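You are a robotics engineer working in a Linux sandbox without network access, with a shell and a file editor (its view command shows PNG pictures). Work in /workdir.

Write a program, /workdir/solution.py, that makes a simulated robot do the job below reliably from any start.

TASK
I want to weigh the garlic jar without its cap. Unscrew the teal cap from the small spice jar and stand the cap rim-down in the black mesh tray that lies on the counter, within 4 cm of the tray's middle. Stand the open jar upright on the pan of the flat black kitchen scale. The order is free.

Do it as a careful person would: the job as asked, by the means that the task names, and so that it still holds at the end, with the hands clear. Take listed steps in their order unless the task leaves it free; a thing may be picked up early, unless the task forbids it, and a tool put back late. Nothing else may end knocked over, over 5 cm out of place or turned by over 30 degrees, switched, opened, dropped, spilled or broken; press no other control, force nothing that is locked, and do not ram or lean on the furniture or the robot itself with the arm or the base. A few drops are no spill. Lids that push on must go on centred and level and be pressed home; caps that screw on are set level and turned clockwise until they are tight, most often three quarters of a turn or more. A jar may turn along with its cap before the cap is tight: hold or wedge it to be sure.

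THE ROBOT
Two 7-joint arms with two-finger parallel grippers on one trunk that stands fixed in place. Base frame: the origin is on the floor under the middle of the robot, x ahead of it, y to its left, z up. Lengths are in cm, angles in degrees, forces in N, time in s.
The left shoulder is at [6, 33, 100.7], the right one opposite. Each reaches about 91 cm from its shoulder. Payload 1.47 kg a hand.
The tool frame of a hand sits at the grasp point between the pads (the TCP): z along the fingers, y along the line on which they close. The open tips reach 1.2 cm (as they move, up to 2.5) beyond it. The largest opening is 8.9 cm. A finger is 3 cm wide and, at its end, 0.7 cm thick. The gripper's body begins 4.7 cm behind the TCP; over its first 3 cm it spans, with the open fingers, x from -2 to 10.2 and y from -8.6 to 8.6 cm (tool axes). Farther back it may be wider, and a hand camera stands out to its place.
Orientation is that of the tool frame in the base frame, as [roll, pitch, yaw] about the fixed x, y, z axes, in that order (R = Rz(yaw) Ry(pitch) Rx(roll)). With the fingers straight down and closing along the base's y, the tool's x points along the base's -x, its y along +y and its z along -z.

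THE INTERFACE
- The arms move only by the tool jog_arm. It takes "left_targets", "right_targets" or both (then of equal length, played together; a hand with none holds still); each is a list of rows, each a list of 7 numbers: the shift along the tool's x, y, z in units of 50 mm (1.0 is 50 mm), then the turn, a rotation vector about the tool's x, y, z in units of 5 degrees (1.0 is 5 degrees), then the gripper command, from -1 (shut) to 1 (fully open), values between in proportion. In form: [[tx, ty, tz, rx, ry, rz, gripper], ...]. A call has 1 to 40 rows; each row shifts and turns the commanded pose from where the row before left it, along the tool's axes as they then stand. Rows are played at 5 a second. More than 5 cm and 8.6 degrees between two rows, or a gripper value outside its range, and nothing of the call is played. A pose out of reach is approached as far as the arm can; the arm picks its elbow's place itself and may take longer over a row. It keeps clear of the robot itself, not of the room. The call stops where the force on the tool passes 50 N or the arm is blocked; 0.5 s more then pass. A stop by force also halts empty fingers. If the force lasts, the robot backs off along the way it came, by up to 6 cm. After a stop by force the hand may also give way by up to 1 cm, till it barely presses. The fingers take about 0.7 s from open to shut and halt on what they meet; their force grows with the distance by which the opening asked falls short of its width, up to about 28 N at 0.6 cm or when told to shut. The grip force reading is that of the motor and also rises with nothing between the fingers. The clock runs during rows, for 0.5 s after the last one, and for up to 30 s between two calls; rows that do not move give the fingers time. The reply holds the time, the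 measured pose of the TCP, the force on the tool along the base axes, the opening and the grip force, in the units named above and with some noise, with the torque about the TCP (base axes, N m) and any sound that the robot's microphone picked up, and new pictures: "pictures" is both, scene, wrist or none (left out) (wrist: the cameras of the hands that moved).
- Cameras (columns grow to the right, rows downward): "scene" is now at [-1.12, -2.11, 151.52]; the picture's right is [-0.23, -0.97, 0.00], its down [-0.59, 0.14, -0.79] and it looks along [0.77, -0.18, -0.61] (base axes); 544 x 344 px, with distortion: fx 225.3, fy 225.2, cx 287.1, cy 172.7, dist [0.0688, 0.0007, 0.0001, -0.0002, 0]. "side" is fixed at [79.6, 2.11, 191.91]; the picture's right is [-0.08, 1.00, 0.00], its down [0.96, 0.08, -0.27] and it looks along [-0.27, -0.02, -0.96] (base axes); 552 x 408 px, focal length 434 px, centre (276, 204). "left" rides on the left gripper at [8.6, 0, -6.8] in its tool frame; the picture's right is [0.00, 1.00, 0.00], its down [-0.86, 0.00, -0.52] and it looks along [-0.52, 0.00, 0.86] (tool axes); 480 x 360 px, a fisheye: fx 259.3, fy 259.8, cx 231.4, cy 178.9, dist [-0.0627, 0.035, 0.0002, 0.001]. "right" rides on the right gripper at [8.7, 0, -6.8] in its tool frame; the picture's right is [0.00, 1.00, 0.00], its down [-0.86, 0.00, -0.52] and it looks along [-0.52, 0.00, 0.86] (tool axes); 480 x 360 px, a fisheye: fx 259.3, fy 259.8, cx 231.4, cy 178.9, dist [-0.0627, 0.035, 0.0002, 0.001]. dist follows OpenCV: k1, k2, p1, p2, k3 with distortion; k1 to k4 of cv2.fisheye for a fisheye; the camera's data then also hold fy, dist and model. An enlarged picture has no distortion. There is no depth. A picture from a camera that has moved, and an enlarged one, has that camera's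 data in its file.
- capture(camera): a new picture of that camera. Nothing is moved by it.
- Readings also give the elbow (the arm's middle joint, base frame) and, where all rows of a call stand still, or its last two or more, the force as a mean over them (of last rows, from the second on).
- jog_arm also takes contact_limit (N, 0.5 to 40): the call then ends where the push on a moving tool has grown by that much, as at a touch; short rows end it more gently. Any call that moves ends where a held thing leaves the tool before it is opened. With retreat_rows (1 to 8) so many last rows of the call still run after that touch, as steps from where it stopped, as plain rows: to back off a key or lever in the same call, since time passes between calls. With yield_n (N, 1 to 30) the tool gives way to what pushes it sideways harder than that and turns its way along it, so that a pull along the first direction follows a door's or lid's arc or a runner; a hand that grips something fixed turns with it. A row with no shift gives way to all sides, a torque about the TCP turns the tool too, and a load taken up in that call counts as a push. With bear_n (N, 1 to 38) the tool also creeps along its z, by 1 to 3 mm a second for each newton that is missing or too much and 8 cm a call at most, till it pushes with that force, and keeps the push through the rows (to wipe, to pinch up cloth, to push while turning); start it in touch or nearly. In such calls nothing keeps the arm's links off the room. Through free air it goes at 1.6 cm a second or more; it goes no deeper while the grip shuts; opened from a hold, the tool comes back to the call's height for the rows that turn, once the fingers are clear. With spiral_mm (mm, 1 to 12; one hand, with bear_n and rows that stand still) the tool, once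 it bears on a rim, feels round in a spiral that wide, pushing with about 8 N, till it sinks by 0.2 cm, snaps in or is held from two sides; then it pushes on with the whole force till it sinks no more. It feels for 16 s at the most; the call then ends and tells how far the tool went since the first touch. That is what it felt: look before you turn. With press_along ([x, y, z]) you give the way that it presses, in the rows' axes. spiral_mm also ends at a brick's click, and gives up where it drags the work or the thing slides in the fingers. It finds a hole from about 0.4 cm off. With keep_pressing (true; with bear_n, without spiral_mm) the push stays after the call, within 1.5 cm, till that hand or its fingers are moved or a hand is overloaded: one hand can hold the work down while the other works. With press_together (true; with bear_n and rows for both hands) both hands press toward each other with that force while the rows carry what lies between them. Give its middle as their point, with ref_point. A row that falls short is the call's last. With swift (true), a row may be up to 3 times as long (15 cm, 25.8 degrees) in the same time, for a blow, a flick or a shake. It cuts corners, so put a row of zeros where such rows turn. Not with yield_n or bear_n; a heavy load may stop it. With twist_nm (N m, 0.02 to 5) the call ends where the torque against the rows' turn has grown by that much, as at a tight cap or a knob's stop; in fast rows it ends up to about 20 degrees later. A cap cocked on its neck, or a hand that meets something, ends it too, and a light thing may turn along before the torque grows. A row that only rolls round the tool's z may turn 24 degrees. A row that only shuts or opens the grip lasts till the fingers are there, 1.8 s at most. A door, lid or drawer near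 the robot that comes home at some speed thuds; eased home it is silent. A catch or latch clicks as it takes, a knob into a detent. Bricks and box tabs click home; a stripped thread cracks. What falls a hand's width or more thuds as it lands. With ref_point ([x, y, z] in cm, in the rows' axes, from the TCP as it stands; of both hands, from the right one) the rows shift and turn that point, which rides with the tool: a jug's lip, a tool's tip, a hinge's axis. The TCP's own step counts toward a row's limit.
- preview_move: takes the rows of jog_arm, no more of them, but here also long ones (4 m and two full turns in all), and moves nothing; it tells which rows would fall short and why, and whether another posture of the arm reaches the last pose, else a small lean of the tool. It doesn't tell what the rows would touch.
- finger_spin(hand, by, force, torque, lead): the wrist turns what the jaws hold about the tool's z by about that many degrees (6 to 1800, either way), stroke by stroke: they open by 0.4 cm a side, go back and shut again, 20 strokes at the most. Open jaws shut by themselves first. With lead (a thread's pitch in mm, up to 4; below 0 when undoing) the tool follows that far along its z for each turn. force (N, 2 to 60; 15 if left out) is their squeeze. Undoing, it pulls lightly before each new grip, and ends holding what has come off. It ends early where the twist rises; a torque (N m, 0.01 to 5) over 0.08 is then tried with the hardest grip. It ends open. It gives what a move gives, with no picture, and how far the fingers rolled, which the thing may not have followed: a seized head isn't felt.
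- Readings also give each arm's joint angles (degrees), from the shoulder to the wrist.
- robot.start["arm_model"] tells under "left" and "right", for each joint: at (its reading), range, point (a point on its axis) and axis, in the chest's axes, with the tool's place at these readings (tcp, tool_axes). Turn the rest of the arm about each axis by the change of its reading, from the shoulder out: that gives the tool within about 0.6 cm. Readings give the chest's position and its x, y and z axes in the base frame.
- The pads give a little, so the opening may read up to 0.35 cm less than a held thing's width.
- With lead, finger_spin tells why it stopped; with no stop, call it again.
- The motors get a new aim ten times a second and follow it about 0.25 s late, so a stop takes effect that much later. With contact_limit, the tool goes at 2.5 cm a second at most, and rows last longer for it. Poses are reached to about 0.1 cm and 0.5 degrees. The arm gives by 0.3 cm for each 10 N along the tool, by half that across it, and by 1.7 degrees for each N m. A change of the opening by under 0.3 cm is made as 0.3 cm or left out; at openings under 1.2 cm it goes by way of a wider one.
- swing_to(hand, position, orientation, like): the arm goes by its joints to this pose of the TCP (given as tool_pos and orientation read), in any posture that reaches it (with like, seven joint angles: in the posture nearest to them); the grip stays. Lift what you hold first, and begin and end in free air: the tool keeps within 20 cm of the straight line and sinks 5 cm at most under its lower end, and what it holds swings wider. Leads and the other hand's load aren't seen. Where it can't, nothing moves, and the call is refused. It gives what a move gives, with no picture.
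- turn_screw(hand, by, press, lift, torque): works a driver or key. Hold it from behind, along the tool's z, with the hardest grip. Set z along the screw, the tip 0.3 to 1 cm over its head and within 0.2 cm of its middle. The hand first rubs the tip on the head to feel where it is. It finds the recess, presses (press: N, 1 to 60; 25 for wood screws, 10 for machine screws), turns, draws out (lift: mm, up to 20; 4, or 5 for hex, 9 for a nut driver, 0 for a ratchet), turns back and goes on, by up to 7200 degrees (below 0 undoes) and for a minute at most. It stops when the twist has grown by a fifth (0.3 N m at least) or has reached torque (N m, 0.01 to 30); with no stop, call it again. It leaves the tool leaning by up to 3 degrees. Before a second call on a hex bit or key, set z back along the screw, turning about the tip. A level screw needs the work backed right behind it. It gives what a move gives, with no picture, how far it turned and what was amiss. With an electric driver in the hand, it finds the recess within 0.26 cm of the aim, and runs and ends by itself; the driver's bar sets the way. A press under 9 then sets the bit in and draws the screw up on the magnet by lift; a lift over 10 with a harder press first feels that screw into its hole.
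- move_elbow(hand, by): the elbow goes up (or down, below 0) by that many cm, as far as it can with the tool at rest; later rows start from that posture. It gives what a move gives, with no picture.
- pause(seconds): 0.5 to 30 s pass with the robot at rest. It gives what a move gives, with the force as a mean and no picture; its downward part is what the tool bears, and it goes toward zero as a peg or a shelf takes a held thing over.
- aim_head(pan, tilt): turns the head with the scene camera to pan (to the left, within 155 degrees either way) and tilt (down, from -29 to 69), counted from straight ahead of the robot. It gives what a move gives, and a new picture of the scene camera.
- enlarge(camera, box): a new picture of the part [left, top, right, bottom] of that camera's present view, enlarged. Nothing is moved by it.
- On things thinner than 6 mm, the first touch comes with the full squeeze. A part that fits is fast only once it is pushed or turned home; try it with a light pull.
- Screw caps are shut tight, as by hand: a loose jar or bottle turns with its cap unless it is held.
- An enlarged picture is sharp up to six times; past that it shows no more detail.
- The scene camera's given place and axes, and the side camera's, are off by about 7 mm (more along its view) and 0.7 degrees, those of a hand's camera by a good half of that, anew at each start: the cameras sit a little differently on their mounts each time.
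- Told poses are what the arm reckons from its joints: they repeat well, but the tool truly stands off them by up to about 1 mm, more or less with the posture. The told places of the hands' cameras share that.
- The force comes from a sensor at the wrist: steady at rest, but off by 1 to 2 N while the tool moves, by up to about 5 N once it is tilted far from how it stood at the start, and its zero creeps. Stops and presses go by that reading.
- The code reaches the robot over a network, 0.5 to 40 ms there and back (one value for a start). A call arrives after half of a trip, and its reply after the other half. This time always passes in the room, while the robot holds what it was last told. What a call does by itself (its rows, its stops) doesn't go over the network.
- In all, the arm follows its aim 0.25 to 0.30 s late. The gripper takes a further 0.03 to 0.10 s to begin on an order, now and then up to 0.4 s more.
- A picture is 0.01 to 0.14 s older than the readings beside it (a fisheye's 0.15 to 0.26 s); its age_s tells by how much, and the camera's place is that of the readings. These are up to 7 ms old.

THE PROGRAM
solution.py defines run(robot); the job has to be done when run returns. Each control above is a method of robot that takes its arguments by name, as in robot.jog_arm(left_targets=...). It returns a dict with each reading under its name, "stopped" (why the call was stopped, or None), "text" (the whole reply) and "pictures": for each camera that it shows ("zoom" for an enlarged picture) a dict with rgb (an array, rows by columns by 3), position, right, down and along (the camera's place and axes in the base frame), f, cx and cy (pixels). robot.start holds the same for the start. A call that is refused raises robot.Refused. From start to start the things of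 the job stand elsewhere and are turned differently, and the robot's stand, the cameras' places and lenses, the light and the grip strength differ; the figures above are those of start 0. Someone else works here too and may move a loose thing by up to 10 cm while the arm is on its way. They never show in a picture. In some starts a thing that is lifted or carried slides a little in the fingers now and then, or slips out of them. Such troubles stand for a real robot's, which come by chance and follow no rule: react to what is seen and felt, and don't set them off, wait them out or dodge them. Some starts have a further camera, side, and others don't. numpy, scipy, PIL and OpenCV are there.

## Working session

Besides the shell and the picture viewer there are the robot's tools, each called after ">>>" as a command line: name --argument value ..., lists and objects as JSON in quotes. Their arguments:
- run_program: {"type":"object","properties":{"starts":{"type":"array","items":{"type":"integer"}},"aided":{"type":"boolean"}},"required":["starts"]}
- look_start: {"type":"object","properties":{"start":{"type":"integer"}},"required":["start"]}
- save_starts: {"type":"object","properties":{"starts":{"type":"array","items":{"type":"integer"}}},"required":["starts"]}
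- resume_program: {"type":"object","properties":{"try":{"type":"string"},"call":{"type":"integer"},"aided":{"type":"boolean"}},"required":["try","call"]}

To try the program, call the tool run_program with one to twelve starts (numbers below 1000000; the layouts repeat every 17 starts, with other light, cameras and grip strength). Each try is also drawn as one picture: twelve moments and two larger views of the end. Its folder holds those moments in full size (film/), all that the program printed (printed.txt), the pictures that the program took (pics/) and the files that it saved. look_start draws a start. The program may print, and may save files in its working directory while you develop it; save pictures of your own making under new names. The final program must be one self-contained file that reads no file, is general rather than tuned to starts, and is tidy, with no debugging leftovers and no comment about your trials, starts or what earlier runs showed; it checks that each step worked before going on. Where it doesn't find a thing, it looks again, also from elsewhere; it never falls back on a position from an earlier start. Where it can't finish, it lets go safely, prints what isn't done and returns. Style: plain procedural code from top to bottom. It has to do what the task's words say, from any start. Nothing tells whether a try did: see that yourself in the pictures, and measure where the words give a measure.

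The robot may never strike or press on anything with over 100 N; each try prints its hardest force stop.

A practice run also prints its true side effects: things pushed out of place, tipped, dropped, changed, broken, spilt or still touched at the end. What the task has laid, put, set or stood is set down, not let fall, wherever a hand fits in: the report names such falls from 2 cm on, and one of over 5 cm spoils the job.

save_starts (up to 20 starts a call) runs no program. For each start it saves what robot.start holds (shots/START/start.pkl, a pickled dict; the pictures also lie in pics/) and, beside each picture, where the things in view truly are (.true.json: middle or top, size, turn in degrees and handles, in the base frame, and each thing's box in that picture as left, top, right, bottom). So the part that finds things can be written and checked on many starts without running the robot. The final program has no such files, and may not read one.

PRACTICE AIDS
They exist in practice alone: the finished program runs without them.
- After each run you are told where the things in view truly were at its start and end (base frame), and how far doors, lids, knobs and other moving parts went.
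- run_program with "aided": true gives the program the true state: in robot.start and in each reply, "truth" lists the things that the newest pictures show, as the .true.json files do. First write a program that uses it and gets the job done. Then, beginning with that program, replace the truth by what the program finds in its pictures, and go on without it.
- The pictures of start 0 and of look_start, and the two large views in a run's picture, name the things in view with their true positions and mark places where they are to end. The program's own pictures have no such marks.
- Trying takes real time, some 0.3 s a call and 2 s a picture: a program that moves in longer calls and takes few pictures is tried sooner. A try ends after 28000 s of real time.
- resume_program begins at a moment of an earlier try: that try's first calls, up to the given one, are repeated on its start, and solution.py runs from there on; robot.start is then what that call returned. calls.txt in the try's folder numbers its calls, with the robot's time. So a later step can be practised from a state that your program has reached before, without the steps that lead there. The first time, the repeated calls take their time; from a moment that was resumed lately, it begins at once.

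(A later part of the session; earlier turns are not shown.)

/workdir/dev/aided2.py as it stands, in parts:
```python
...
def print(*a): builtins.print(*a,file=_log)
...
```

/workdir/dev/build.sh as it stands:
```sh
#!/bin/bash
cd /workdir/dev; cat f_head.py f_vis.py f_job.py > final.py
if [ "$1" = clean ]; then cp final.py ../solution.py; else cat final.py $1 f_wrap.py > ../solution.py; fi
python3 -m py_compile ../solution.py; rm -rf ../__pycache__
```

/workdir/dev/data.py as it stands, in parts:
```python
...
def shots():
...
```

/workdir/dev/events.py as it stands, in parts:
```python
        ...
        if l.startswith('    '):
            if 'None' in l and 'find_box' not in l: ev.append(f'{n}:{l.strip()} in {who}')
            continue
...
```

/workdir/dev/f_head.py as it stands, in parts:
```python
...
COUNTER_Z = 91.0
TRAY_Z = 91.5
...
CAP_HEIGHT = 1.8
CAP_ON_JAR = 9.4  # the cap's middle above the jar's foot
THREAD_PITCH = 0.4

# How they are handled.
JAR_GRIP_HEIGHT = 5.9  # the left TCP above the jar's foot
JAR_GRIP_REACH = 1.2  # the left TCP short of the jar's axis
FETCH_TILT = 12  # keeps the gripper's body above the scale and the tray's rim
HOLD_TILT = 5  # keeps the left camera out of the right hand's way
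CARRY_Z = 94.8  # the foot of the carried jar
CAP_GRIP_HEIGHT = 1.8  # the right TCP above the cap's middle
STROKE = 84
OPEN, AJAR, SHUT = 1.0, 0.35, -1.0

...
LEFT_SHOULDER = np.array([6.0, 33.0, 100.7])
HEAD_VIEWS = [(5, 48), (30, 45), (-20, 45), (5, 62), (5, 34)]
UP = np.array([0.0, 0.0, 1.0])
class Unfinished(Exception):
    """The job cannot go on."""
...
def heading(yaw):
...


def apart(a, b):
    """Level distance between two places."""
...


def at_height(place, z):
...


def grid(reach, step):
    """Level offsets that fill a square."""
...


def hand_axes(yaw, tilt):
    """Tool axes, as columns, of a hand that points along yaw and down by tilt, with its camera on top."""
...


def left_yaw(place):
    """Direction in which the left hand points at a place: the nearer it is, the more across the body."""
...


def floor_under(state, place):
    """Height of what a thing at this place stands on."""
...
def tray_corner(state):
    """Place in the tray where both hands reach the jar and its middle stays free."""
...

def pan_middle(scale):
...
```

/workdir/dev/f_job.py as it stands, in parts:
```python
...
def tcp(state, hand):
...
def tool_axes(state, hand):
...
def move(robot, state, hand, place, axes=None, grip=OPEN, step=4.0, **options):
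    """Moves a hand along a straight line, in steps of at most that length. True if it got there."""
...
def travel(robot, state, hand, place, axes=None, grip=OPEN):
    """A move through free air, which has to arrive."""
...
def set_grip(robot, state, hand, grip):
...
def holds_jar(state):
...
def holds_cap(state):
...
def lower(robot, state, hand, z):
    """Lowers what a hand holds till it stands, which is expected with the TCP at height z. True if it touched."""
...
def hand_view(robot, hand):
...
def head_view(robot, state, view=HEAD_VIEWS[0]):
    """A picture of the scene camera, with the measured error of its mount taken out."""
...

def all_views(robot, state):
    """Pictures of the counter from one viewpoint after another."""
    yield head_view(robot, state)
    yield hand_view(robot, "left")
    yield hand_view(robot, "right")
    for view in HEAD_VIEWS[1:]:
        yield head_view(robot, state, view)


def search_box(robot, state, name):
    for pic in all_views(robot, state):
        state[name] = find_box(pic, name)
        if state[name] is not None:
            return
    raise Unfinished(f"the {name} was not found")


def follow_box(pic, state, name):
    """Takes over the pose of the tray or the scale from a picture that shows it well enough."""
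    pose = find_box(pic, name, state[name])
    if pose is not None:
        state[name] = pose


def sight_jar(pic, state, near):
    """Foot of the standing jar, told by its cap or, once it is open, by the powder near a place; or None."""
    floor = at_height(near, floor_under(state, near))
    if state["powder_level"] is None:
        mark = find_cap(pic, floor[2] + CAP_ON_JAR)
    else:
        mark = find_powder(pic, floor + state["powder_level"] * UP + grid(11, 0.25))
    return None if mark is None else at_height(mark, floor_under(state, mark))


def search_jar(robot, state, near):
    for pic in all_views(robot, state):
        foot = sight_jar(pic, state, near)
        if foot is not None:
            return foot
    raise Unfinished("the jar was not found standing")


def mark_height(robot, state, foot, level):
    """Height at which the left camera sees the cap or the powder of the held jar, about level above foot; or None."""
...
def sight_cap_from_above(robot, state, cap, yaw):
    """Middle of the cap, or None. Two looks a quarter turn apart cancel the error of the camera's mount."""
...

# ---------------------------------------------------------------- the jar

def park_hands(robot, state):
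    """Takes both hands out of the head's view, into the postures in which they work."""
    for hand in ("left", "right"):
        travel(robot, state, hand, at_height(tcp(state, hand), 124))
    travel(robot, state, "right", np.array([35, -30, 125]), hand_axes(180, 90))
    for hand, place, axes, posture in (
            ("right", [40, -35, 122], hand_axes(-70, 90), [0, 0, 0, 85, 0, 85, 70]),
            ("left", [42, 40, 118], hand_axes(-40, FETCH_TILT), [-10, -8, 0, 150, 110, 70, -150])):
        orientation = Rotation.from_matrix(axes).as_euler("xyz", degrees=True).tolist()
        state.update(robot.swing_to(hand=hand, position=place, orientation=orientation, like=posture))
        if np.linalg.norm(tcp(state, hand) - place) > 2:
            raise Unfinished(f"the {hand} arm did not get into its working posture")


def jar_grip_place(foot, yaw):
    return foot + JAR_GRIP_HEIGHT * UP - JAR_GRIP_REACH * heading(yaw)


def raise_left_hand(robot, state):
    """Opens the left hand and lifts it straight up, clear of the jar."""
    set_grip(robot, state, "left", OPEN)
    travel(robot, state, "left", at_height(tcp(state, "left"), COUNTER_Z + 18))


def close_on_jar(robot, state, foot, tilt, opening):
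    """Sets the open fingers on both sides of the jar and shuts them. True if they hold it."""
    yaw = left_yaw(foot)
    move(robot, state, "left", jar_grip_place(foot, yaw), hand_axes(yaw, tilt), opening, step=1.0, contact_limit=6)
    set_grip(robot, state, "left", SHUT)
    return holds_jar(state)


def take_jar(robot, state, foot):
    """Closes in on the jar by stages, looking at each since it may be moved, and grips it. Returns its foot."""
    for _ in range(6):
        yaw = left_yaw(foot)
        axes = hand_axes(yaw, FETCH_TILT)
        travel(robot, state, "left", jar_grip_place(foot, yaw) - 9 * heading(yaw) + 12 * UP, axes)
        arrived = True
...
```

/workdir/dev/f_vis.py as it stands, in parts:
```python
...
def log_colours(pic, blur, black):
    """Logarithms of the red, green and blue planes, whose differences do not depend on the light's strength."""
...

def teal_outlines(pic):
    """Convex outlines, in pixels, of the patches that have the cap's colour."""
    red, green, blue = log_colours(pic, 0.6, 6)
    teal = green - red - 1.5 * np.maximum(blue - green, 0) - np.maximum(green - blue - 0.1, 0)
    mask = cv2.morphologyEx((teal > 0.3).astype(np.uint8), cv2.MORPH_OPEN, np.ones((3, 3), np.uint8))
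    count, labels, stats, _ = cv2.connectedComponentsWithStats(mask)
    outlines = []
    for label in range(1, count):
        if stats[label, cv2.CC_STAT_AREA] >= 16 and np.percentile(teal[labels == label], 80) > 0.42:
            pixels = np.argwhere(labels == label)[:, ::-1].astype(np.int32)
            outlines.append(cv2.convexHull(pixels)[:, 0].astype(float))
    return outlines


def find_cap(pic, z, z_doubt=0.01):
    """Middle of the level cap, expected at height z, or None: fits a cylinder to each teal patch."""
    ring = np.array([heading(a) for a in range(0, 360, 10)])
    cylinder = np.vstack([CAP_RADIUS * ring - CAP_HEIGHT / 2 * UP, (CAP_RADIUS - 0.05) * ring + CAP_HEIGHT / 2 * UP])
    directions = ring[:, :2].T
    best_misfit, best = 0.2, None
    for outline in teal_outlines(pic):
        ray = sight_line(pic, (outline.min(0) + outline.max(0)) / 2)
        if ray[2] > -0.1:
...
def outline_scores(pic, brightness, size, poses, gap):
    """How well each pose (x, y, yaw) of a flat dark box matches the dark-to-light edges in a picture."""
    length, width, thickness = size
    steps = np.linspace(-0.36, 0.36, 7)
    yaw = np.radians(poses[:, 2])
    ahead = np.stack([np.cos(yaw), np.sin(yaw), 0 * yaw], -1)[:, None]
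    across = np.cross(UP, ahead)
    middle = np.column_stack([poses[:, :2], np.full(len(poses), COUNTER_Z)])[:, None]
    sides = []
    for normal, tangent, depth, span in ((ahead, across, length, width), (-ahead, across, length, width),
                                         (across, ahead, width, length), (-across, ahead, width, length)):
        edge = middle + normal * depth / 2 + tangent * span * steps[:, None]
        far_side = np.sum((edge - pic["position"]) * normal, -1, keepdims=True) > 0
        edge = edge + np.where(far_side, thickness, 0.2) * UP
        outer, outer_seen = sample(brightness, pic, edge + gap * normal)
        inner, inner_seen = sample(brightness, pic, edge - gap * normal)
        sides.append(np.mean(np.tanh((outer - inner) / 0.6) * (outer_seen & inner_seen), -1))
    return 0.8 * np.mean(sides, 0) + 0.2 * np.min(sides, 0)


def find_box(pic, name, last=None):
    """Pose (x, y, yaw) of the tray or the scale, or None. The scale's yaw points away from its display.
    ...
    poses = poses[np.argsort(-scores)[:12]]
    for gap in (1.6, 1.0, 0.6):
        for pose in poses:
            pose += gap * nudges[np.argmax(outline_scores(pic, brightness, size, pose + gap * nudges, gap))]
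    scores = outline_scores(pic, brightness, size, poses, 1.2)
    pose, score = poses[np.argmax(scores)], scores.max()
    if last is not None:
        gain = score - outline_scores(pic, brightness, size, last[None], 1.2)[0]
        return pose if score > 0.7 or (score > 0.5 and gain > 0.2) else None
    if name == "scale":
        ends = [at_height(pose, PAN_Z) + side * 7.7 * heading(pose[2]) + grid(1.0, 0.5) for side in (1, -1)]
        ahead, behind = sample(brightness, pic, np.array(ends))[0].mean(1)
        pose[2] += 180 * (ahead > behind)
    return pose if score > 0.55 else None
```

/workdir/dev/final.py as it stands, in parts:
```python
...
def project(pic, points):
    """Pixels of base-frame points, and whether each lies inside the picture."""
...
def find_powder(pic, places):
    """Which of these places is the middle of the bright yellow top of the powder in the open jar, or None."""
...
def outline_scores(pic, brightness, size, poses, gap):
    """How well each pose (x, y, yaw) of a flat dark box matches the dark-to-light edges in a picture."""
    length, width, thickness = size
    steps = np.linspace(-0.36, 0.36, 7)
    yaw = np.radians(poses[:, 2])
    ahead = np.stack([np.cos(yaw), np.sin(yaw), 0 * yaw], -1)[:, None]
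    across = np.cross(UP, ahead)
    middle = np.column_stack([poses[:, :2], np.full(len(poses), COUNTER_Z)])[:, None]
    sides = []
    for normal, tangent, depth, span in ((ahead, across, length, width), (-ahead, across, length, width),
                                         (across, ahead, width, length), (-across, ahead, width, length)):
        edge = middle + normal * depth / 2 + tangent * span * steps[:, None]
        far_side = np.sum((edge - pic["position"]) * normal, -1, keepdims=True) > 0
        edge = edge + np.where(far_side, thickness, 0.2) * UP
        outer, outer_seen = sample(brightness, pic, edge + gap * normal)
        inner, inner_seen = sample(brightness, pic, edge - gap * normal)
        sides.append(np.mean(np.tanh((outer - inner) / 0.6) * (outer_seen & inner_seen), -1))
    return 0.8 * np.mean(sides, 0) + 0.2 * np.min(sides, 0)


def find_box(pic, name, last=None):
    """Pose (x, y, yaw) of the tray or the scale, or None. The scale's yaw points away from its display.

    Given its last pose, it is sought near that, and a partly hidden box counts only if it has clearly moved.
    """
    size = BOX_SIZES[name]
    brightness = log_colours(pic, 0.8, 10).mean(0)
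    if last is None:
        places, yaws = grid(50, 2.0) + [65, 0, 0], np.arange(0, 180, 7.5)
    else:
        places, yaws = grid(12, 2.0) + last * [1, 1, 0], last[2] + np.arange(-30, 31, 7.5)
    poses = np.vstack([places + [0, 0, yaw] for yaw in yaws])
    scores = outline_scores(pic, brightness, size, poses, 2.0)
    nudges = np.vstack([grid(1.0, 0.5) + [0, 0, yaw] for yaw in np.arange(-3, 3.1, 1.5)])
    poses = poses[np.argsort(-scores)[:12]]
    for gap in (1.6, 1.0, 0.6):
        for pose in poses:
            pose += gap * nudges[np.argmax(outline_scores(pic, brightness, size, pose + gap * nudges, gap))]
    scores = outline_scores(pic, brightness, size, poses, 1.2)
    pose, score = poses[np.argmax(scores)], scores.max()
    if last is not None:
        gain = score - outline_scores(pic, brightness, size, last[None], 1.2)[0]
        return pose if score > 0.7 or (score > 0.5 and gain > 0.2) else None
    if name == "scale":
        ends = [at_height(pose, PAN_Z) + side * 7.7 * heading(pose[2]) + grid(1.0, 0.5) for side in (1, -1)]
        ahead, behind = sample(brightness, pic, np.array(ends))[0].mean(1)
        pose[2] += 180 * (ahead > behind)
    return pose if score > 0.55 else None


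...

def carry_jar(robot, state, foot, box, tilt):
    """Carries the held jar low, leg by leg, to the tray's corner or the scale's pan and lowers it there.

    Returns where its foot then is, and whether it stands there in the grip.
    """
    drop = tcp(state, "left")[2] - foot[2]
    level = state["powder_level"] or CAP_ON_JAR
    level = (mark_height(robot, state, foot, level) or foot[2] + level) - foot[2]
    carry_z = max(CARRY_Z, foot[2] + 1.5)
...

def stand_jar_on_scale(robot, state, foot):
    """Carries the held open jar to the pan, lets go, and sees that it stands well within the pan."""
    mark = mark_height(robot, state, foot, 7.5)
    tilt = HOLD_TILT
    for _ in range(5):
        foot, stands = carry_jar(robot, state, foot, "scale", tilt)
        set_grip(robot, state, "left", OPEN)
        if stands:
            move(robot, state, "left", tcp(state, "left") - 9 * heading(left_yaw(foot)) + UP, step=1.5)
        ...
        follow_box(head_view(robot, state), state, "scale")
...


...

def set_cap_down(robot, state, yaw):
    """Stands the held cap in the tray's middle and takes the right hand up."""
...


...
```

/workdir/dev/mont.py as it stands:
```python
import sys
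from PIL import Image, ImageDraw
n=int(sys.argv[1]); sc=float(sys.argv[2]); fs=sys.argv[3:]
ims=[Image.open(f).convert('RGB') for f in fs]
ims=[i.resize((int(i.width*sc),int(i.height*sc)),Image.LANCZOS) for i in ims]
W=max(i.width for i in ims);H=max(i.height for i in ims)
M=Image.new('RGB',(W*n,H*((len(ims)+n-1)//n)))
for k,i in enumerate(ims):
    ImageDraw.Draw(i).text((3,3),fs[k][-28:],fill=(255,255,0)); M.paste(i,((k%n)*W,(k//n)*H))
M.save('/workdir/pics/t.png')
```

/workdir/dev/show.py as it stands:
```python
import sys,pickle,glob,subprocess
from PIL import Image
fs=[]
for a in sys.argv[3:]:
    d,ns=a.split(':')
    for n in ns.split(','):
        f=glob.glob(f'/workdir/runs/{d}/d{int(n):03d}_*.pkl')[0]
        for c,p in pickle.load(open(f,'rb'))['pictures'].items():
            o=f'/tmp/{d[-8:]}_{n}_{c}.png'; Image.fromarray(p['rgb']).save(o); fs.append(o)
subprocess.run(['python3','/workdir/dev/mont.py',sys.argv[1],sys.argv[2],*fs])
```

View /workdir/pics/t.png

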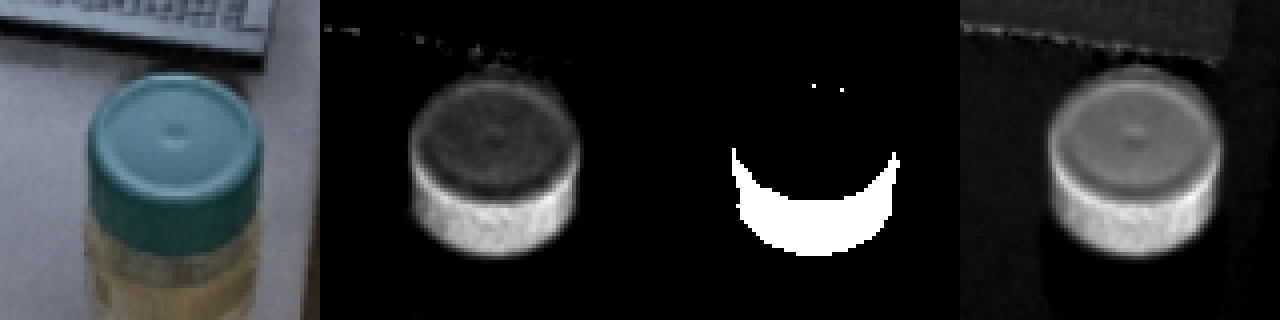

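```bash
cd /workdir/dev; cp final.py old_final.py; python3 - <<'E'
s=open('f_vis.py').read()
a=s.index('def teal_outlines'); b=s.index('def find_cap')
s=s[:a]+'''def teal_outlines(pic):
    """Convex outlines, in pixels, of the patches that have the cap's colour, with and without their paler parts."""
    red, green, blue = log_colours(pic, 0.6, 6)
    teal = green - red - 1.5 * np.maximum(blue - green, 0) - np.maximum(green - blue - 0.1, 0)
    outlines = []
    for palest in (0.3, 0.18, 0.08):
        mask = cv2.morphologyEx((teal > palest).astype(np.uint8), cv2.MORPH_OPEN, np.ones((3, 3), np.uint8))
        count, labels, stats, _ = cv2.connectedComponentsWithStats(mask)
        strong = np.bincount(labels[teal > 0.42], minlength=count)
        for label in range(1, count):
            if strong[label] > 0.15 * stats[label, cv2.CC_STAT_AREA] > 2.4:
                pixels = np.argwhere(labels == label)[:, ::-1].astype(np.int32)
                outlines.append(cv2.convexHull(pixels)[:, 0].astype(float))
    return outlines


'''+s[b:]
open('f_vis.py','w').write(s)
E
./build.sh; cat > t_cap2.py <<'E'
import final,old_final,data,numpy as np,glob,pickle,os,collections,time,sys
from multiprocessing import Pool
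def items():
    for d,tag,c,p,K,last in data.shots():
        if c=='scene' and 'lid' in K: yield d,tag,c,p,K['lid']
    for d in sorted(glob.glob('/workdir/runs/0[1-9]*')+glob.glob('/workdir/runs/00[89]*')):
        for f in sorted(glob.glob(d+'/d*.pkl')):
            s=pickle.load(open(f,'rb')); K=data.tr(s.get('truth',[]))
            if 'lid' not in K or K['lidtilt']>5: continue
            tag=os.path.basename(f)[:-4].split('_',1)
            if tag[1] not in('take_jar','search_jar','search_box','measure_head_error','stand_jar_in_tray','sight_cap_from_above','check_cap','above','before','around','hover1','hover2','survey','capdone','capleft'): continue
            for c,p in s.get('pictures',{}).items(): yield os.path.basename(d)+':'+tag[0],tag[1],c,p,K['lid']
def work(it):
    d,tag,c,p,lid=it; r=[]
    for m in(old_final,final):
        t=time.process_time(); x=m.find_cap(p,lid[2]); r.append(np.nan if x is None else np.linalg.norm((x-lid)[:2]))
    return d,tag,c,r,time.process_time()-t
if __name__=='__main__':
    res=Pool(os.cpu_count()).map(work,list(items())); G=collections.defaultdict(list)
    for d,tag,c,r,t in res:
        G[tag,c].append(r+[t])
        if r[1]>2.2 or (np.isnan(r[1]) and not np.isnan(r[0])) or r[1]>r[0]+.6: print('  ',d,tag,c,np.round(r,1))
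    for k,v in G.items():
        v=np.array(v); print(*k,len(v),'miss',np.isnan(v[:,:2]).sum(0),'mean',np.nanmean(v[:,:2],0).round(2),'max',np.nanmax(v,0).round(2))
E
OMP_NUM_THREADS=1 python3 t_cap2.py 2>&1 | grep -v Warn
```

```text
  v=np.array(v); print(*k,len(v),'miss',np.isnan(v[:,:2]).sum(0),'mean',np.nanmean(v[:,:2],0).round(2),'max',np.nanmax(v,0).round(2))
  v=np.array(v); print(*k,len(v),'miss',np.isnan(v[:,:2]).sum(0),'mean',np.nanmean(v[:,:2],0).round(2),'max',np.nanmax(v,0).round(2))
   008_start1:d04 survey right [2.6 2.5]
   010_start24:d006 search_box scene [2.  2.4]
   010_start24:d009 search_box scene [2.2 2.4]
   010_start24:d010 search_jar scene [2.5 2.4]
   010_start24:d021 measure_head_error scene [2.4 2.6]
   010_start37:d006 search_box scene [2.5 2.7]
   010_start37:d007 search_box scene [2.8 2.6]
   010_start37:d008 search_jar scene [2.8 2.7]
   010_start37:d023 measure_head_error scene [2.6 2.8]
   010_start37:d104 check_cap scene [2.4 2.4]
start scene 17 miss [0 0] mean [1.02 0.96] max [1.74 1.88 0.03]
survey scene 8 miss [0 0] mean [0.8  0.69] max [1.49 1.63 0.03]
survey left 8 miss [3 1] mean [0.88 0.51] max [1.75 0.89 0.03]
survey right 8 miss [4 4] mean [1.62 1.58] max [2.63 2.53 0.02]
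above left 8 miss [1 0] mean [0.54 0.4 ] max [1.32 0.79 0.07]
before left 8 miss [0 0] mean [0.55 0.55] max [1.04 1.04 0.06]
around left 8 miss [0 0] mean [0.39 0.38] max [0.67 0.67 0.03]
hover1 right 8 miss [0 0] mean [0.37 0.37] max [0.94 0.94 0.01]
hover2 right 8 miss [0 0] mean [0.39 0.39] max [0.96 0.96 0.01]
capleft right 7 miss [0 0] mean [0.4 0.4] max [0.8  0.8  0.01]
capdone scene 7 miss [0 0] mean [0.68 0.68] max [1.15 1.15 0.02]
capdone right 7 miss [0 0] mean [0.52 0.52] max [0.98 0.98 0.01]
search_box scene 26 miss [0 0] mean [1.22 1.26] max [2.85 2.66 0.05]
search_jar scene 14 miss [0 0] mean [1.17 1.22] max [2.85 2.69 0.08]
take_jar left 54 miss [1 0] mean [0.49 0.42] max [1.45 1.33 0.04]
measure_head_error scene 13 miss [0 0] mean [1.23 1.26] max [2.56 2.84 0.03]
stand_jar_in_tray left 13 miss [0 0] mean [0.39 0.39] max [0.58 0.57 0.02]
sight_cap_from_above right 26 miss [0 0] mean [0.42 0.42] max [0.76 0.76 0.02]
check_cap right 13 miss [0 0] mean [0.47 0.47] max [0.85 0.85 0.01]
check_cap scene 13 miss [0 0] mean [1.22 1.22] max [2.35 2.35 0.01]
search_box left 1 miss [0 0] mean [0.59 0.73] max [0.59 0.73 0.02]
search_box right 1 miss [1 1] mean [nan nan] max [nan nan  0.]
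```

```bash
cd /workdir; sed -n '/^6 /,/^11 /p' runs/010_start24/log.txt | cut -c1-110; grep -c "stand_jar_in_tray aim_head" runs/010_*/log.txt | tr '\n' ' ';  grep find_box runs/010_start37/log.txt | tr -d '\n' | sed 's/    find_box//g'; cd dev;  python3 show.py 2 1.1 010_start24:6,7
```

```text
6 search_box aim_head 5 48
    find_box tray None 0.6s
7 search_box capture left
    find_box tray None 0.6s
8 search_box capture right
    find_box tray [51.8, -23.1, 177.9] 0.6s
9 search_box aim_head 5 48
    find_box scale [71.0, 10.1, 357.9] 0.6s
10 search_jar aim_head 5 48
    find_cap [47.6, 31.1, 100.4] 
11 21.2 take_jar L [40.0, 38.0, 108.9] w 8.88 F [-0.1, 2.2, -5.0] 
runs/010_start17/log.txt:7 runs/010_start22/log.txt:8 runs/010_start23/log.txt:7 runs/010_start24/log.txt:8 runs/010_start26/log.txt:6 runs/010_start27/log.txt:8 runs/010_start28/log.txt:6 runs/010_start29/log.txt:5 runs/010_start31/log.txt:7 runs/010_start32/log.txt:5 runs/010_start33/log.txt:8 runs/010_start37/log.txt:8  tray [57.3, -23.5, -0.3] 0.6s scale [75.8, 9.1, 0.0] 0.5s tray [58.8, -23.0, -0.3]  tray [58.8, -23.0, 0.3]  tray [58.8, -23.0, 0.0]  tray [58.8, -23.0, 0.3]  tray [58.8, -23.0, -0.3]  tray [58.7, -23.2, 0.6]  tray [59.0, -23.0, 0.3]  tray [58.7, -22.5, 0.6]  scale [78.4, 10.0, 0.6]  scale [78.5, 10.0, 1.5]  scale None  scale None  scale None  scale None  scale None  scale [78.2, 10.0, -1.2]  scale None  tray [58.9, -23.2, 0.0]  tray [59.4, -23.5, -0.3] 
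```

View /workdir/pics/t.png

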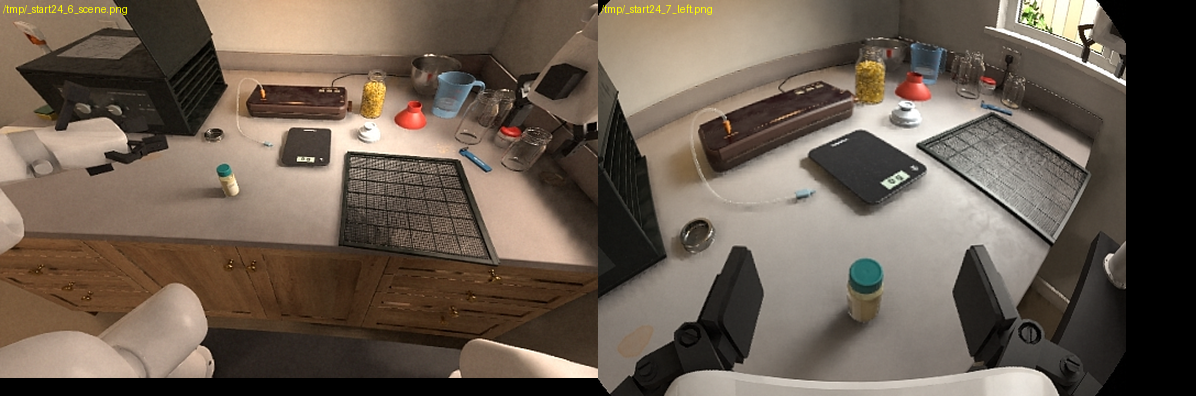

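```bash
cd /workdir/dev; cat > t_box2.py <<'E'
import numpy as np,glob,pickle,os,collections,sys,data
from multiprocessing import Pool
src=open('final.py').read()
src=src.replace("    if last is not None:\n        gain","    return pose,score,(0 if last is None else score - outline_scores(pic, brightness, size, last[None], 1.2)[0])\n    if last is not None:\n        gain")
V={'cur':"0.8 * np.mean(sides, 0) + 0.2 * np.min(sides, 0)",'mean':"np.mean(sides, 0)",'clip':"np.mean(np.maximum(sides,0), 0)"}
M={}
for k,v in V.items():
    M[k]={}; exec(src.replace(V['cur'],v),M[k])
def items():
    for d in sorted(glob.glob('/workdir/runs/01*')):
        K={}; seen=set()
        for f in sorted(glob.glob(d+'/d*.pkl')):
            s=pickle.load(open(f,'rb')); K={**K,**data.tr(s.get('truth',[]))}
            tag=os.path.basename(f)[5:-4]; p=s['pictures'].get('scene')
            if p is None or 'pan' not in K: continue
            tray=np.r_[K['tray'][:2],K['trayyaw']]; sc=np.r_[K['pan'][:2]-[1.8,0],0]
            if tag=='search_box' and tag not in seen: seen.add(tag); yield 'global','tray',p,tray; yield 'global','scale',p,sc
            if tag=='carry_jar' and K['lid'][2]>95: yield 'carry','tray',p,tray
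            if tag=='carry_jar' and K['lid'][2]<95: yield 'over' if np.hypot(*(K['jar']-K['pan'])[:2])<12 else 'carry','scale',p,sc
            if tag=='set_cap_down': yield 'cap','tray',p,tray
            if tag=='stand_jar_on_scale': yield 'end','scale',p,sc
def work(it):
    st,name,p,t=it; rng=np.random.default_rng(int(p['rgb'].sum())); a=rng.uniform(0,6.3); r=[]
    for m in M.values():
        if st=='global':
            x,s,g=m['find_box'](p,name); r.append([np.hypot(*(x-t)[:2]),s,0,0,0])
        else:
            x,s,g=m['find_box'](p,name,t); y,s2,g2=m['find_box'](p,name,t+[7*np.cos(a),7*np.sin(a),0])
            r.append([np.hypot(*(x-t)[:2]),s,g,np.hypot(*(y-t)[:2]),g2])
    return st,name,r
if __name__=='__main__':
    res=Pool(os.cpu_count()).map(work,list(items())); G=collections.defaultdict(list)
    for st,name,r in res: G[st,name].append(r)
    np.set_printoptions(precision=2,suppress=True)
    for k,v in G.items():
        v=np.array(v)
        for i,n in enumerate(V):
            w=v[:,i]; print(*k,n,len(w),'err max',w[:,0].max().round(1),'n>4:',(w[:,0]>4).sum(),'score',np.percentile(w[:,1],[0,10,50]),'falsegain',w[:,2].max().round(2),'| moved n>4:',(w[:,3]>4).sum(),'gain',np.percentile(w[:,4],[0,10,50]))
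E
OMP_NUM_THREADS=1 python3 t_box2.py
```

```text
global tray cur 12 err max 2.7 n>4: 0 score [0.48 0.84 0.93] falsegain 0.0 | moved n>4: 0 gain [0. 0. 0.]
global tray mean 12 err max 2.7 n>4: 0 score [0.74 0.87 0.93] falsegain 0.0 | moved n>4: 0 gain [0. 0. 0.]
global tray clip 12 err max 2.7 n>4: 0 score [0.74 0.87 0.93] falsegain 0.0 | moved n>4: 0 gain [0. 0. 0.]
global scale cur 12 err max 3.3 n>4: 0 score [0.78 0.79 0.83] falsegain 0.0 | moved n>4: 0 gain [0. 0. 0.]
global scale mean 12 err max 3.2 n>4: 0 score [0.78 0.8  0.84] falsegain 0.0 | moved n>4: 0 gain [0. 0. 0.]
global scale clip 12 err max 3.2 n>4: 0 score [0.78 0.8  0.84] falsegain 0.0 | moved n>4: 0 gain [0. 0. 0.]
carry tray cur 71 err max 2.8 n>4: 0 score [0.49 0.67 0.9 ] falsegain 0.79 | moved n>4: 0 gain [0.25 0.58 0.94]
carry tray mean 71 err max 2.7 n>4: 0 score [0.59 0.76 0.92] falsegain 0.63 | moved n>4: 0 gain [0.35 0.49 0.92]
carry tray clip 71 err max 2.8 n>4: 0 score [0.59 0.76 0.92] falsegain 0.49 | moved n>4: 0 gain [0.32 0.49 0.78]
cap tray cur 12 err max 2.7 n>4: 0 score [0.46 0.57 0.64] falsegain 0.6 | moved n>4: 0 gain [0.4  0.43 0.64]
cap tray mean 12 err max 2.6 n>4: 0 score [0.55 0.62 0.7 ] falsegain 0.48 | moved n>4: 0 gain [0.36 0.44 0.67]
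cap tray clip 12 err max 2.5 n>4: 0 score [0.55 0.62 0.7 ] falsegain 0.34 | moved n>4: 0 gain [0.32 0.43 0.62]
carry scale cur 50 err max 12.3 n>4: 11 score [0.29 0.38 0.7 ] falsegain 0.84 | moved n>4: 10 gain [0.26 0.36 0.71]
carry scale mean 50 err max 12.3 n>4: 4 score [0.38 0.44 0.74] falsegain 0.72 | moved n>4: 4 gain [0.26 0.35 0.67]
carry scale clip 50 err max 9.7 n>4: 1 score [0.41 0.46 0.74] falsegain 0.49 | moved n>4: 0 gain [0.08 0.33 0.61]
over scale cur 26 err max 12.5 n>4: 7 score [0.34 0.36 0.51] falsegain 0.62 | moved n>4: 5 gain [0.38 0.46 0.61]
over scale mean 26 err max 4.3 n>4: 1 score [0.41 0.45 0.55] falsegain 0.56 | moved n>4: 2 gain [0.41 0.45 0.57]
over scale clip 26 err max 4.3 n>4: 1 score [0.44 0.48 0.55] falsegain 0.38 | moved n>4: 2 gain [0.24 0.37 0.48]
end scale cur 12 err max 3.4 n>4: 0 score [0.75 0.75 0.78] falsegain 0.81 | moved n>4: 0 gain [0.51 0.57 0.88]
end scale mean 12 err max 3.2 n>4: 0 score [0.78 0.78 0.8 ] falsegain 0.71 | moved n>4: 0 gain [0.44 0.53 0.81]
end scale clip 12 err max 3.2 n>4: 0 score [0.78 0.78 0.8 ] falsegain 0.48 | moved n>4: 0 gain [0.39 0.43 0.65]
```

```bash
cd /workdir/dev; python3 - <<'E'
s=open('f_vis.py').read()
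s=s.replace("    return 0.8 * np.mean(sides, 0) + 0.2 * np.min(sides, 0)","    return np.mean(np.maximum(sides, 0), 0)")
s=s.replace("return pose if score > 0.7 or (score > 0.5 and gain > 0.2) else None","return pose if score > 0.72 or (score > 0.45 and gain > 0.25 and apart(pose, last) > 4) else None")
s=s.replace("return pose if score > 0.55 else None","return pose if score > 0.65 else None")
open('f_vis.py','w').write(s)
E
./build.sh; cat > t_box3.py <<'E'
import numpy as np,glob,pickle,os,collections,sys,data,final
from multiprocessing import Pool
def work(d):
    K={}; ref={}; out=[]; rng=np.random.default_rng(1)
    for f in sorted(glob.glob(d+'/d*.pkl')):
        s=pickle.load(open(f,'rb')); K={**K,**data.tr(s.get('truth',[]))}
        tag=os.path.basename(f)[5:-4]; p=s['pictures'].get('scene')
        if p is None: continue
        if not ref: ref={n:final.find_box(p,n) for n in('tray','scale')}; continue
        if tag not in('carry_jar','set_cap_down','stand_jar_on_scale'): continue
        name='tray' if K['lid'][2]>95 else 'scale'
        a=rng.uniform(0,6.3); x=final.find_box(p,name,ref[name]); y=final.find_box(p,name,ref[name]+[7*np.cos(a),7*np.sin(a),0])
        out.append((name,tag,[np.nan if v is None else final.apart(v,ref[name]) for v in(x,y)]))
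    return out
if __name__=='__main__':
    G=collections.defaultdict(list)
    for r in Pool(os.cpu_count()).map(work,sorted(glob.glob('/workdir/runs/01*'))):
        for n,t,v in r: G[n,t].append(v)
    for k,v in G.items():
        v=np.array(v); print(*k,len(v),'None',np.isnan(v).sum(0),'worst',np.sort(np.nan_to_num(v),0)[-3:].T.round(1).tolist())
E
OMP_NUM_THREADS=1 python3 t_box3.py
```

```text
tray carry_jar 71 None [2 0] worst [[0.4, 0.5, 0.6], [0.5, 0.5, 1.0]]
tray set_cap_down 12 None [9 0] worst [[0.0, 0.3, 0.4], [0.4, 0.5, 0.9]]
scale carry_jar 76 None [47 11] worst [[0.4, 0.4, 0.5], [2.2, 2.2, 2.3]]
scale stand_jar_on_scale 12 None [0 0] worst [[0.3, 0.4, 0.5], [0.3, 0.3, 0.4]]
```

```bash
cd /workdir/dev; python3 - <<'E'
s=open('f_job.py').read()
a=s.index('# ---------------------------------------------------------------- the jar')
s=s[:a]+'''# ---------------------------------------------------------------- the jar

def park_hands(robot, state):
    """Takes both hands out of the head's view, into the postures in which they work."""
    for hand in ("left", "right"):
        travel(robot, state, hand, at_height(tcp(state, hand), 124))
    travel(robot, state, "right", np.array([35, -30, 125]), hand_axes(180, 90))
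    for hand, posture in (("right", [0, 0, 0, 85, 0, 85, 70]), ("left", [-10, -8, 0, 150, 110, 70, -150])):
        place, yaw, tilt = PARKED[hand]
        orientation = Rotation.from_matrix(hand_axes(yaw, tilt)).as_euler("xyz", degrees=True).tolist()
        state.update(robot.swing_to(hand=hand, position=place, orientation=orientation, like=posture))
        if np.linalg.norm(tcp(state, hand) - place) > 2:
            raise Unfinished(f"the {hand} arm did not get into its working posture")


def jar_grip_place(foot, yaw):
    return foot + JAR_GRIP_HEIGHT * UP - JAR_GRIP_REACH * heading(yaw)


def held_foot(state, drop):
    """Foot of the jar in the left hand, when it hangs by drop below the TCP."""
    ahead = np.cross(UP, tool_axes(state, "left")[:, 1])
    return tcp(state, "left") + JAR_GRIP_REACH * ahead - drop * UP


def raise_left_hand(robot, state):
    """Opens the left hand and lifts it straight up, clear of the jar."""
    set_grip(robot, state, "left", OPEN)
    travel(robot, state, "left", at_height(tcp(state, "left"), COUNTER_Z + 18))


def close_on_jar(robot, state, foot, tilt, opening):
    """Sets the opened fingers on both sides of the standing jar and shuts them. True if they hold it."""
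    yaw = left_yaw(foot)
    move(robot, state, "left", jar_grip_place(foot, yaw), hand_axes(yaw, tilt), opening, step=1.0, contact_limit=6)
    set_grip(robot, state, "left", SHUT)
    return holds_jar(state)


def regrip_jar(robot, state, foot, tilt):
    set_grip(robot, state, "left", AJAR)
    if not close_on_jar(robot, state, foot, tilt, AJAR):
        raise Unfinished("the jar could not be gripped anew")


def take_jar(robot, state, foot):
    """Closes in on the jar by stages, looking at each since it may be moved, and grips it. Returns its foot."""
    for swerve in (0, 0, 0, -12, 12, 0):
        yaw = left_yaw(foot) + swerve
        axes = hand_axes(yaw, CARRY_TILT)
        travel(robot, state, "left", jar_grip_place(foot, yaw) - 9 * heading(yaw) + 12 * UP, axes)
        arrived = True
        for back, tolerance in ((9, 3.5), (4.5, 2.5), (0, 1.5), (None, 1.5)):
            seen = sight_jar(hand_view(robot, "left"), state, foot)
            if not arrived or seen is None or apart(seen, foot) > tolerance:
                break
            foot = seen
            if back is not None:
                place = jar_grip_place(foot, yaw) - back * heading(yaw)
                arrived = move(robot, state, "left", place, axes, step=1.5, contact_limit=6)
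            elif close_on_jar(robot, state, foot, CARRY_TILT, OPEN):
                return foot
        raise_left_hand(robot, state)
        foot = search_jar(robot, state, foot) if seen is None else seen
    raise Unfinished("the jar could not be gripped")


def measure_head_error(robot, state, cap):
    """Compares where the scene camera shows the cap with where it is known to be."""
    pic = head_view(robot, state)
    seen = find_cap(pic, cap[2])
    if seen is not None and apart(seen, cap) < 5:
        state["head_error"] = state["head_error"] + project(pic, seen)[0] - project(pic, cap)[0]


def carry_jar(robot, state, foot, box):
    """Carries the held jar low, leg by leg, to the tray's corner or the scale's pan and lowers it there.

    Returns where its foot then is, and whether it stands there still held.
    """
    drop = tcp(state, "left")[2] - foot[2]
    level = state["powder_level"] or CAP_ON_JAR
    level = (mark_height(robot, state, foot, level) or foot[2] + level) - foot[2]
    carry_z = CARRY_Z[box]
    for _ in range(25):
        follow_box(head_view(robot, state), state, box)
        goal = tray_corner(state) if box == "tray" else pan_middle(state["scale"])
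        if apart(foot, goal) < 1.0:
            touched = lower(robot, state, "left", goal[2] + drop)
            foot = held_foot(state, drop)
            if touched or not holds_jar(state):
                return at_height(foot, goal[2]), holds_jar(state)
            search_box(robot, state, box)
        share = 0.0 if foot[2] < carry_z - 0.5 else min(1.0, 10 / apart(foot, goal))
        aim = at_height(foot + share * (goal - foot), carry_z)
        yaw = left_yaw(aim)
        place = aim + drop * UP - JAR_GRIP_REACH * heading(yaw)
        arrived = move(robot, state, "left", place, hand_axes(yaw, CARRY_TILT), SHUT, step=1.0, contact_limit=5)
        foot = held_foot(state, drop)
        if not holds_jar(state):
            return foot, False
        mark = mark_height(robot, state, foot, level)
        if mark is not None and abs(foot[2] + level - mark) > 0.7:
            drop += foot[2] + level - mark
            foot = held_foot(state, drop)
        elif not arrived:
            carry_z = min(carry_z + 1.0, CARRY_Z[box] + 3)
    raise Unfinished(f"the jar could not be carried to the {box}")


def stand_jar_in_tray(robot, state):
    """Fetches the jar and leaves it standing in the tray's corner, held by the left hand. Returns its foot."""
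    foot = search_jar(robot, state, None)
    for _ in range(5):
        foot = take_jar(robot, state, foot)
        measure_head_error(robot, state, held_foot(state, JAR_GRIP_HEIGHT) + CAP_ON_JAR * UP)
        foot, stands = carry_jar(robot, state, foot, "tray")
        if stands:
            set_grip(robot, state, "left", AJAR)
            seen = sight_jar(hand_view(robot, "left"), state, foot)
            if seen is not None and apart(seen, foot) < 2.5 and close_on_jar(robot, state, seen, HOLD_TILT, AJAR):
                return seen
        raise_left_hand(robot, state)
        foot = search_jar(robot, state, foot)
    raise Unfinished("the jar could not be stood in the tray")


def stand_jar_on_scale(robot, state, foot):
    """Carries the open jar to the pan, lets go, and sees that it stands well within the pan."""
    regrip_jar(robot, state, foot, CARRY_TILT)
    state["powder_level"] = USUAL_POWDER_LEVEL
    powder = mark_height(robot, state, foot, USUAL_POWDER_LEVEL)
    if powder is not None:
        state["powder_level"] = powder - foot[2]
    for _ in range(5):
        foot, stands = carry_jar(robot, state, foot, "scale")
        raise_left_hand(robot, state)
        travel(robot, state, "left", tcp(state, "left") - 10 * heading(left_yaw(foot)) + 2 * UP)
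        if not follow_box(head_view(robot, state), state, "scale"):
            search_box(robot, state, "scale")
        foot = search_jar(robot, state, foot)
        if apart(foot, pan_middle(state["scale"])) < 4:
            return
        foot = take_jar(robot, state, foot)
    raise Unfinished("the jar could not be stood on the pan")


# ---------------------------------------------------------------- the cap

def unscrew_cap(robot, state, foot):
    """Turns the cap off the held jar, stroke by stroke, and lifts it clear of the neck."""
    yaw = left_yaw(foot)
    for swerve in (0, 20, -20):
        cap = sight_cap_from_above(robot, state, foot + CAP_ON_JAR * UP, yaw + swerve)
        if cap is not None and apart(cap, foot) < 2:
            break
    else:
        raise Unfinished("the cap was not seen on the held jar")
    if apart(jar_grip_place(cap, yaw), tcp(state, "left")) > 0.5:
        regrip_jar(robot, state, cap - CAP_ON_JAR * UP, HOLD_TILT)
    place = cap + CAP_GRIP_HEIGHT * UP
    first, last = hand_axes(yaw - STROKE / 2, 90), hand_axes(yaw + STROKE / 2, 90)
    for stroke in range(1, 4 * USUAL_STROKES):
        move(robot, state, "right", place, first, AJAR, step=1.0, contact_limit=8)
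        set_grip(robot, state, "right", SHUT)
        if not (holds_jar(state) and holds_cap(state)):
            raise Unfinished("the jar and its cap are not both in the grip")
        if stroke <= USUAL_STROKES:
            place = place + THREAD_PITCH * STROKE / 360 * UP
        move(robot, state, "right", place, last, SHUT)
        if stroke >= USUAL_STROKES:
            if move(robot, state, "right", place + 2.5 * UP, last, SHUT, step=0.25, contact_limit=5):
                return
            if not holds_cap(state):
                return
            move(robot, state, "right", place, last, SHUT, step=0.25, contact_limit=8)
        set_grip(robot, state, "right", AJAR)
    raise Unfinished("the cap did not come off")


def set_cap_down(robot, state, yaw):
    """Stands the held cap in the tray's middle and takes the right hand up. False if the cap slipped out."""
    follow_box(head_view(robot, state), state, "tray")
    place = at_height(state["tray"], TRAY_Z + CAP_HEIGHT / 2 + CAP_GRIP_HEIGHT)
    for z in (tcp(state, "right")[2], place[2] + 2):
        if holds_cap(state):
            move(robot, state, "right", at_height(place, z), hand_axes(yaw, 90), SHUT, step=1.0, contact_limit=5)
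    stands = holds_cap(state) and lower(robot, state, "right", place[2])
    set_grip(robot, state, "right", AJAR)
    travel(robot, state, "right", at_height(tcp(state, "right"), 110), grip=AJAR)
    travel(robot, state, "right", at_height(place, 118) + 10 * heading(yaw - 40), hand_axes(yaw, 90))
    return stands


def open_jar(robot, state, foot):
    """Takes the cap off and to the tray, and sees that the jar is open. False if the cap slipped out."""
    for _ in range(4):
        unscrew_cap(robot, state, foot)
        stands = set_cap_down(robot, state, left_yaw(foot))
        cap = find_cap(hand_view(robot, "left"), foot[2] + CAP_ON_JAR)
        if stands or cap is None or apart(cap, foot) > 2.5:
            return stands
    raise Unfinished("the cap kept falling back on the jar")


def search_loose_cap(robot, state):
    for pic in all_views(robot, state, "right"):
        cap = find_cap(pic, TRAY_Z + CAP_HEIGHT / 2)
        if cap is not None:
            follow_box(pic, state, "tray")
            return at_height(cap, floor_under(state, cap) + CAP_HEIGHT / 2)
    raise Unfinished("the cap was not found")


def see_to_cap(robot, state, stands):
    """Sees that the cap stands near the tray's middle; if not, takes it up and sets it there."""
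    yaw = PARKED["right"][1]
    for _ in range(5):
        follow_box(head_view(robot, state), state, "tray")
        cap = search_loose_cap(robot, state)
        if stands and apart(cap, state["tray"]) < 3:
            return
        place, left_hand_yaw, tilt = PARKED["left"]
        travel(robot, state, "left", np.array(place), hand_axes(left_hand_yaw, tilt))
        travel(robot, state, "right", at_height(cap, 112), hand_axes(yaw, 90))
        cap = sight_cap_from_above(robot, state, cap, yaw)
        if cap is not None:
            move(robot, state, "right", cap + 5 * UP, hand_axes(yaw, 90), AJAR)
            move(robot, state, "right", cap + CAP_GRIP_HEIGHT * UP, grip=AJAR, step=0.5, contact_limit=4)
            set_grip(robot, state, "right", SHUT)
            move(robot, state, "right", tcp(state, "right") + 2.5 * UP, grip=SHUT, step=0.5)
        stands = set_cap_down(robot, state, yaw)
    raise Unfinished("the cap could not be stood in the tray's middle")


def let_go(robot, state):
    """Sets down whatever the hands hold, opens them and takes them up."""
    for hand, holds, lowest in (("right", holds_cap, CAP_HEIGHT / 2 + CAP_GRIP_HEIGHT), ("left", holds_jar, JAR_GRIP_HEIGHT)):
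        if holds(state):
            lower(robot, state, hand, COUNTER_Z + lowest)
        set_grip(robot, state, hand, AJAR)
        move(robot, state, hand, at_height(tcp(state, hand), 118), grip=AJAR, contact_limit=10)


def run(robot):
    state = dict(robot.start, head_error=np.zeros(2), powder_level=None)
    to_do = ["unscrew the cap", "stand the open jar on the scale", "see that the cap stands in the tray's middle"]
    try:
        park_hands(robot, state)
        search_box(robot, state, "tray")
        search_box(robot, state, "scale")
        foot = stand_jar_in_tray(robot, state)
        cap_stands = open_jar(robot, state, foot)
        to_do.pop(0)
        stand_jar_on_scale(robot, state, foot)
        to_do.pop(0)
        see_to_cap(robot, state, cap_stands)
        print("Done: the cap stands in the tray and the open jar on the scale.")
    except (Unfinished, robot.Refused) as trouble:
        print(f"Stopped: {trouble}. Not done: {'; '.join(to_do)}.")
        let_go(robot, state)
'''
s=s.replace('''def all_views(robot, state):
    """Pictures of the counter from one viewpoint after another."""
    yield head_view(robot, state)
    yield hand_view(robot, "left")
    yield hand_view(robot, "right")
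    for view in HEAD_VIEWS[1:]:
        yield head_view(robot, state, view)
''','''def all_views(robot, state, first="scene"):
    """Pictures of the counter from one viewpoint after another, beginning with that camera."""
    for camera in sorted(("scene", "left", "right"), key=lambda name: name != first):
        yield head_view(robot, state) if camera == "scene" else hand_view(robot, camera)
    for view in HEAD_VIEWS[1:]:
        yield head_view(robot, state, view)
''')
s=s.replace('''        state[name] = find_box(pic, name)
        if state[name] is not None:
            return
''','''        pose = find_box(pic, name)
        if pose is not None:
            state[name] = pose
            return
''')
s=s.replace('''    """Takes over the pose of the tray or the scale from a picture that shows it well enough."""
    pose = find_box(pic, name, state[name])
    if pose is not None:
        state[name] = pose
''','''    """Takes over the pose of the tray or the scale, if the picture shows it well enough, and tells whether."""
    pose = find_box(pic, name, state[name])
    if pose is not None:
        state[name] = pose
    return pose is not None
''')
s=s.replace('''    floor = at_height(near, floor_under(state, near))
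    if state["powder_level"] is None:
        mark = find_cap(pic, floor[2] + CAP_ON_JAR)
    else:
        mark = find_powder(pic, floor + state["powder_level"] * UP + grid(11, 0.25))
''','''    floor = COUNTER_Z if near is None else floor_under(state, near)
    if state["powder_level"] is None:
        mark = find_cap(pic, floor + CAP_ON_JAR)
    else:
        mark = find_powder(pic, at_height(near, floor + state["powder_level"]) + grid(11, 0.25))
''')
s=s.replace('''def search_jar(robot, state, near):
    for pic in all_views(robot, state):''','''def search_jar(robot, state, near):
    for pic in all_views(robot, state, "scene" if near is None else "left"):''')
open('f_job.py','w').write(s)
h=open('f_head.py').read()
h=h.replace("FETCH_TILT = 12","CARRY_TILT = 12").replace("CARRY_Z = 94.8  # the foot of the carried jar",'CARRY_Z = {"tray": 94.8, "scale": 95.4}  # the foot of the jar on its way there')
h=h.replace("THREAD_PITCH = 0.4\n","THREAD_PITCH = 0.4\nUSUAL_POWDER_LEVEL = 7.5\n").replace("STROKE = 84\n","STROKE = 84  # one turn of the right wrist on the cap\nUSUAL_STROKES = 4\n")
h=h.replace("HEAD_VIEWS =",'PARKED = {"left": ([42, 40, 118], -40, CARRY_TILT), "right": ([40, -35, 122], -70, 90)}  # place, yaw, tilt\nHEAD_VIEWS =')
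open('f_head.py','w').write(h)
E
./build.sh; python3 -m pyflakes final.py 2>&1 | head
```

```text
python3.13: No module named pyflakes
```

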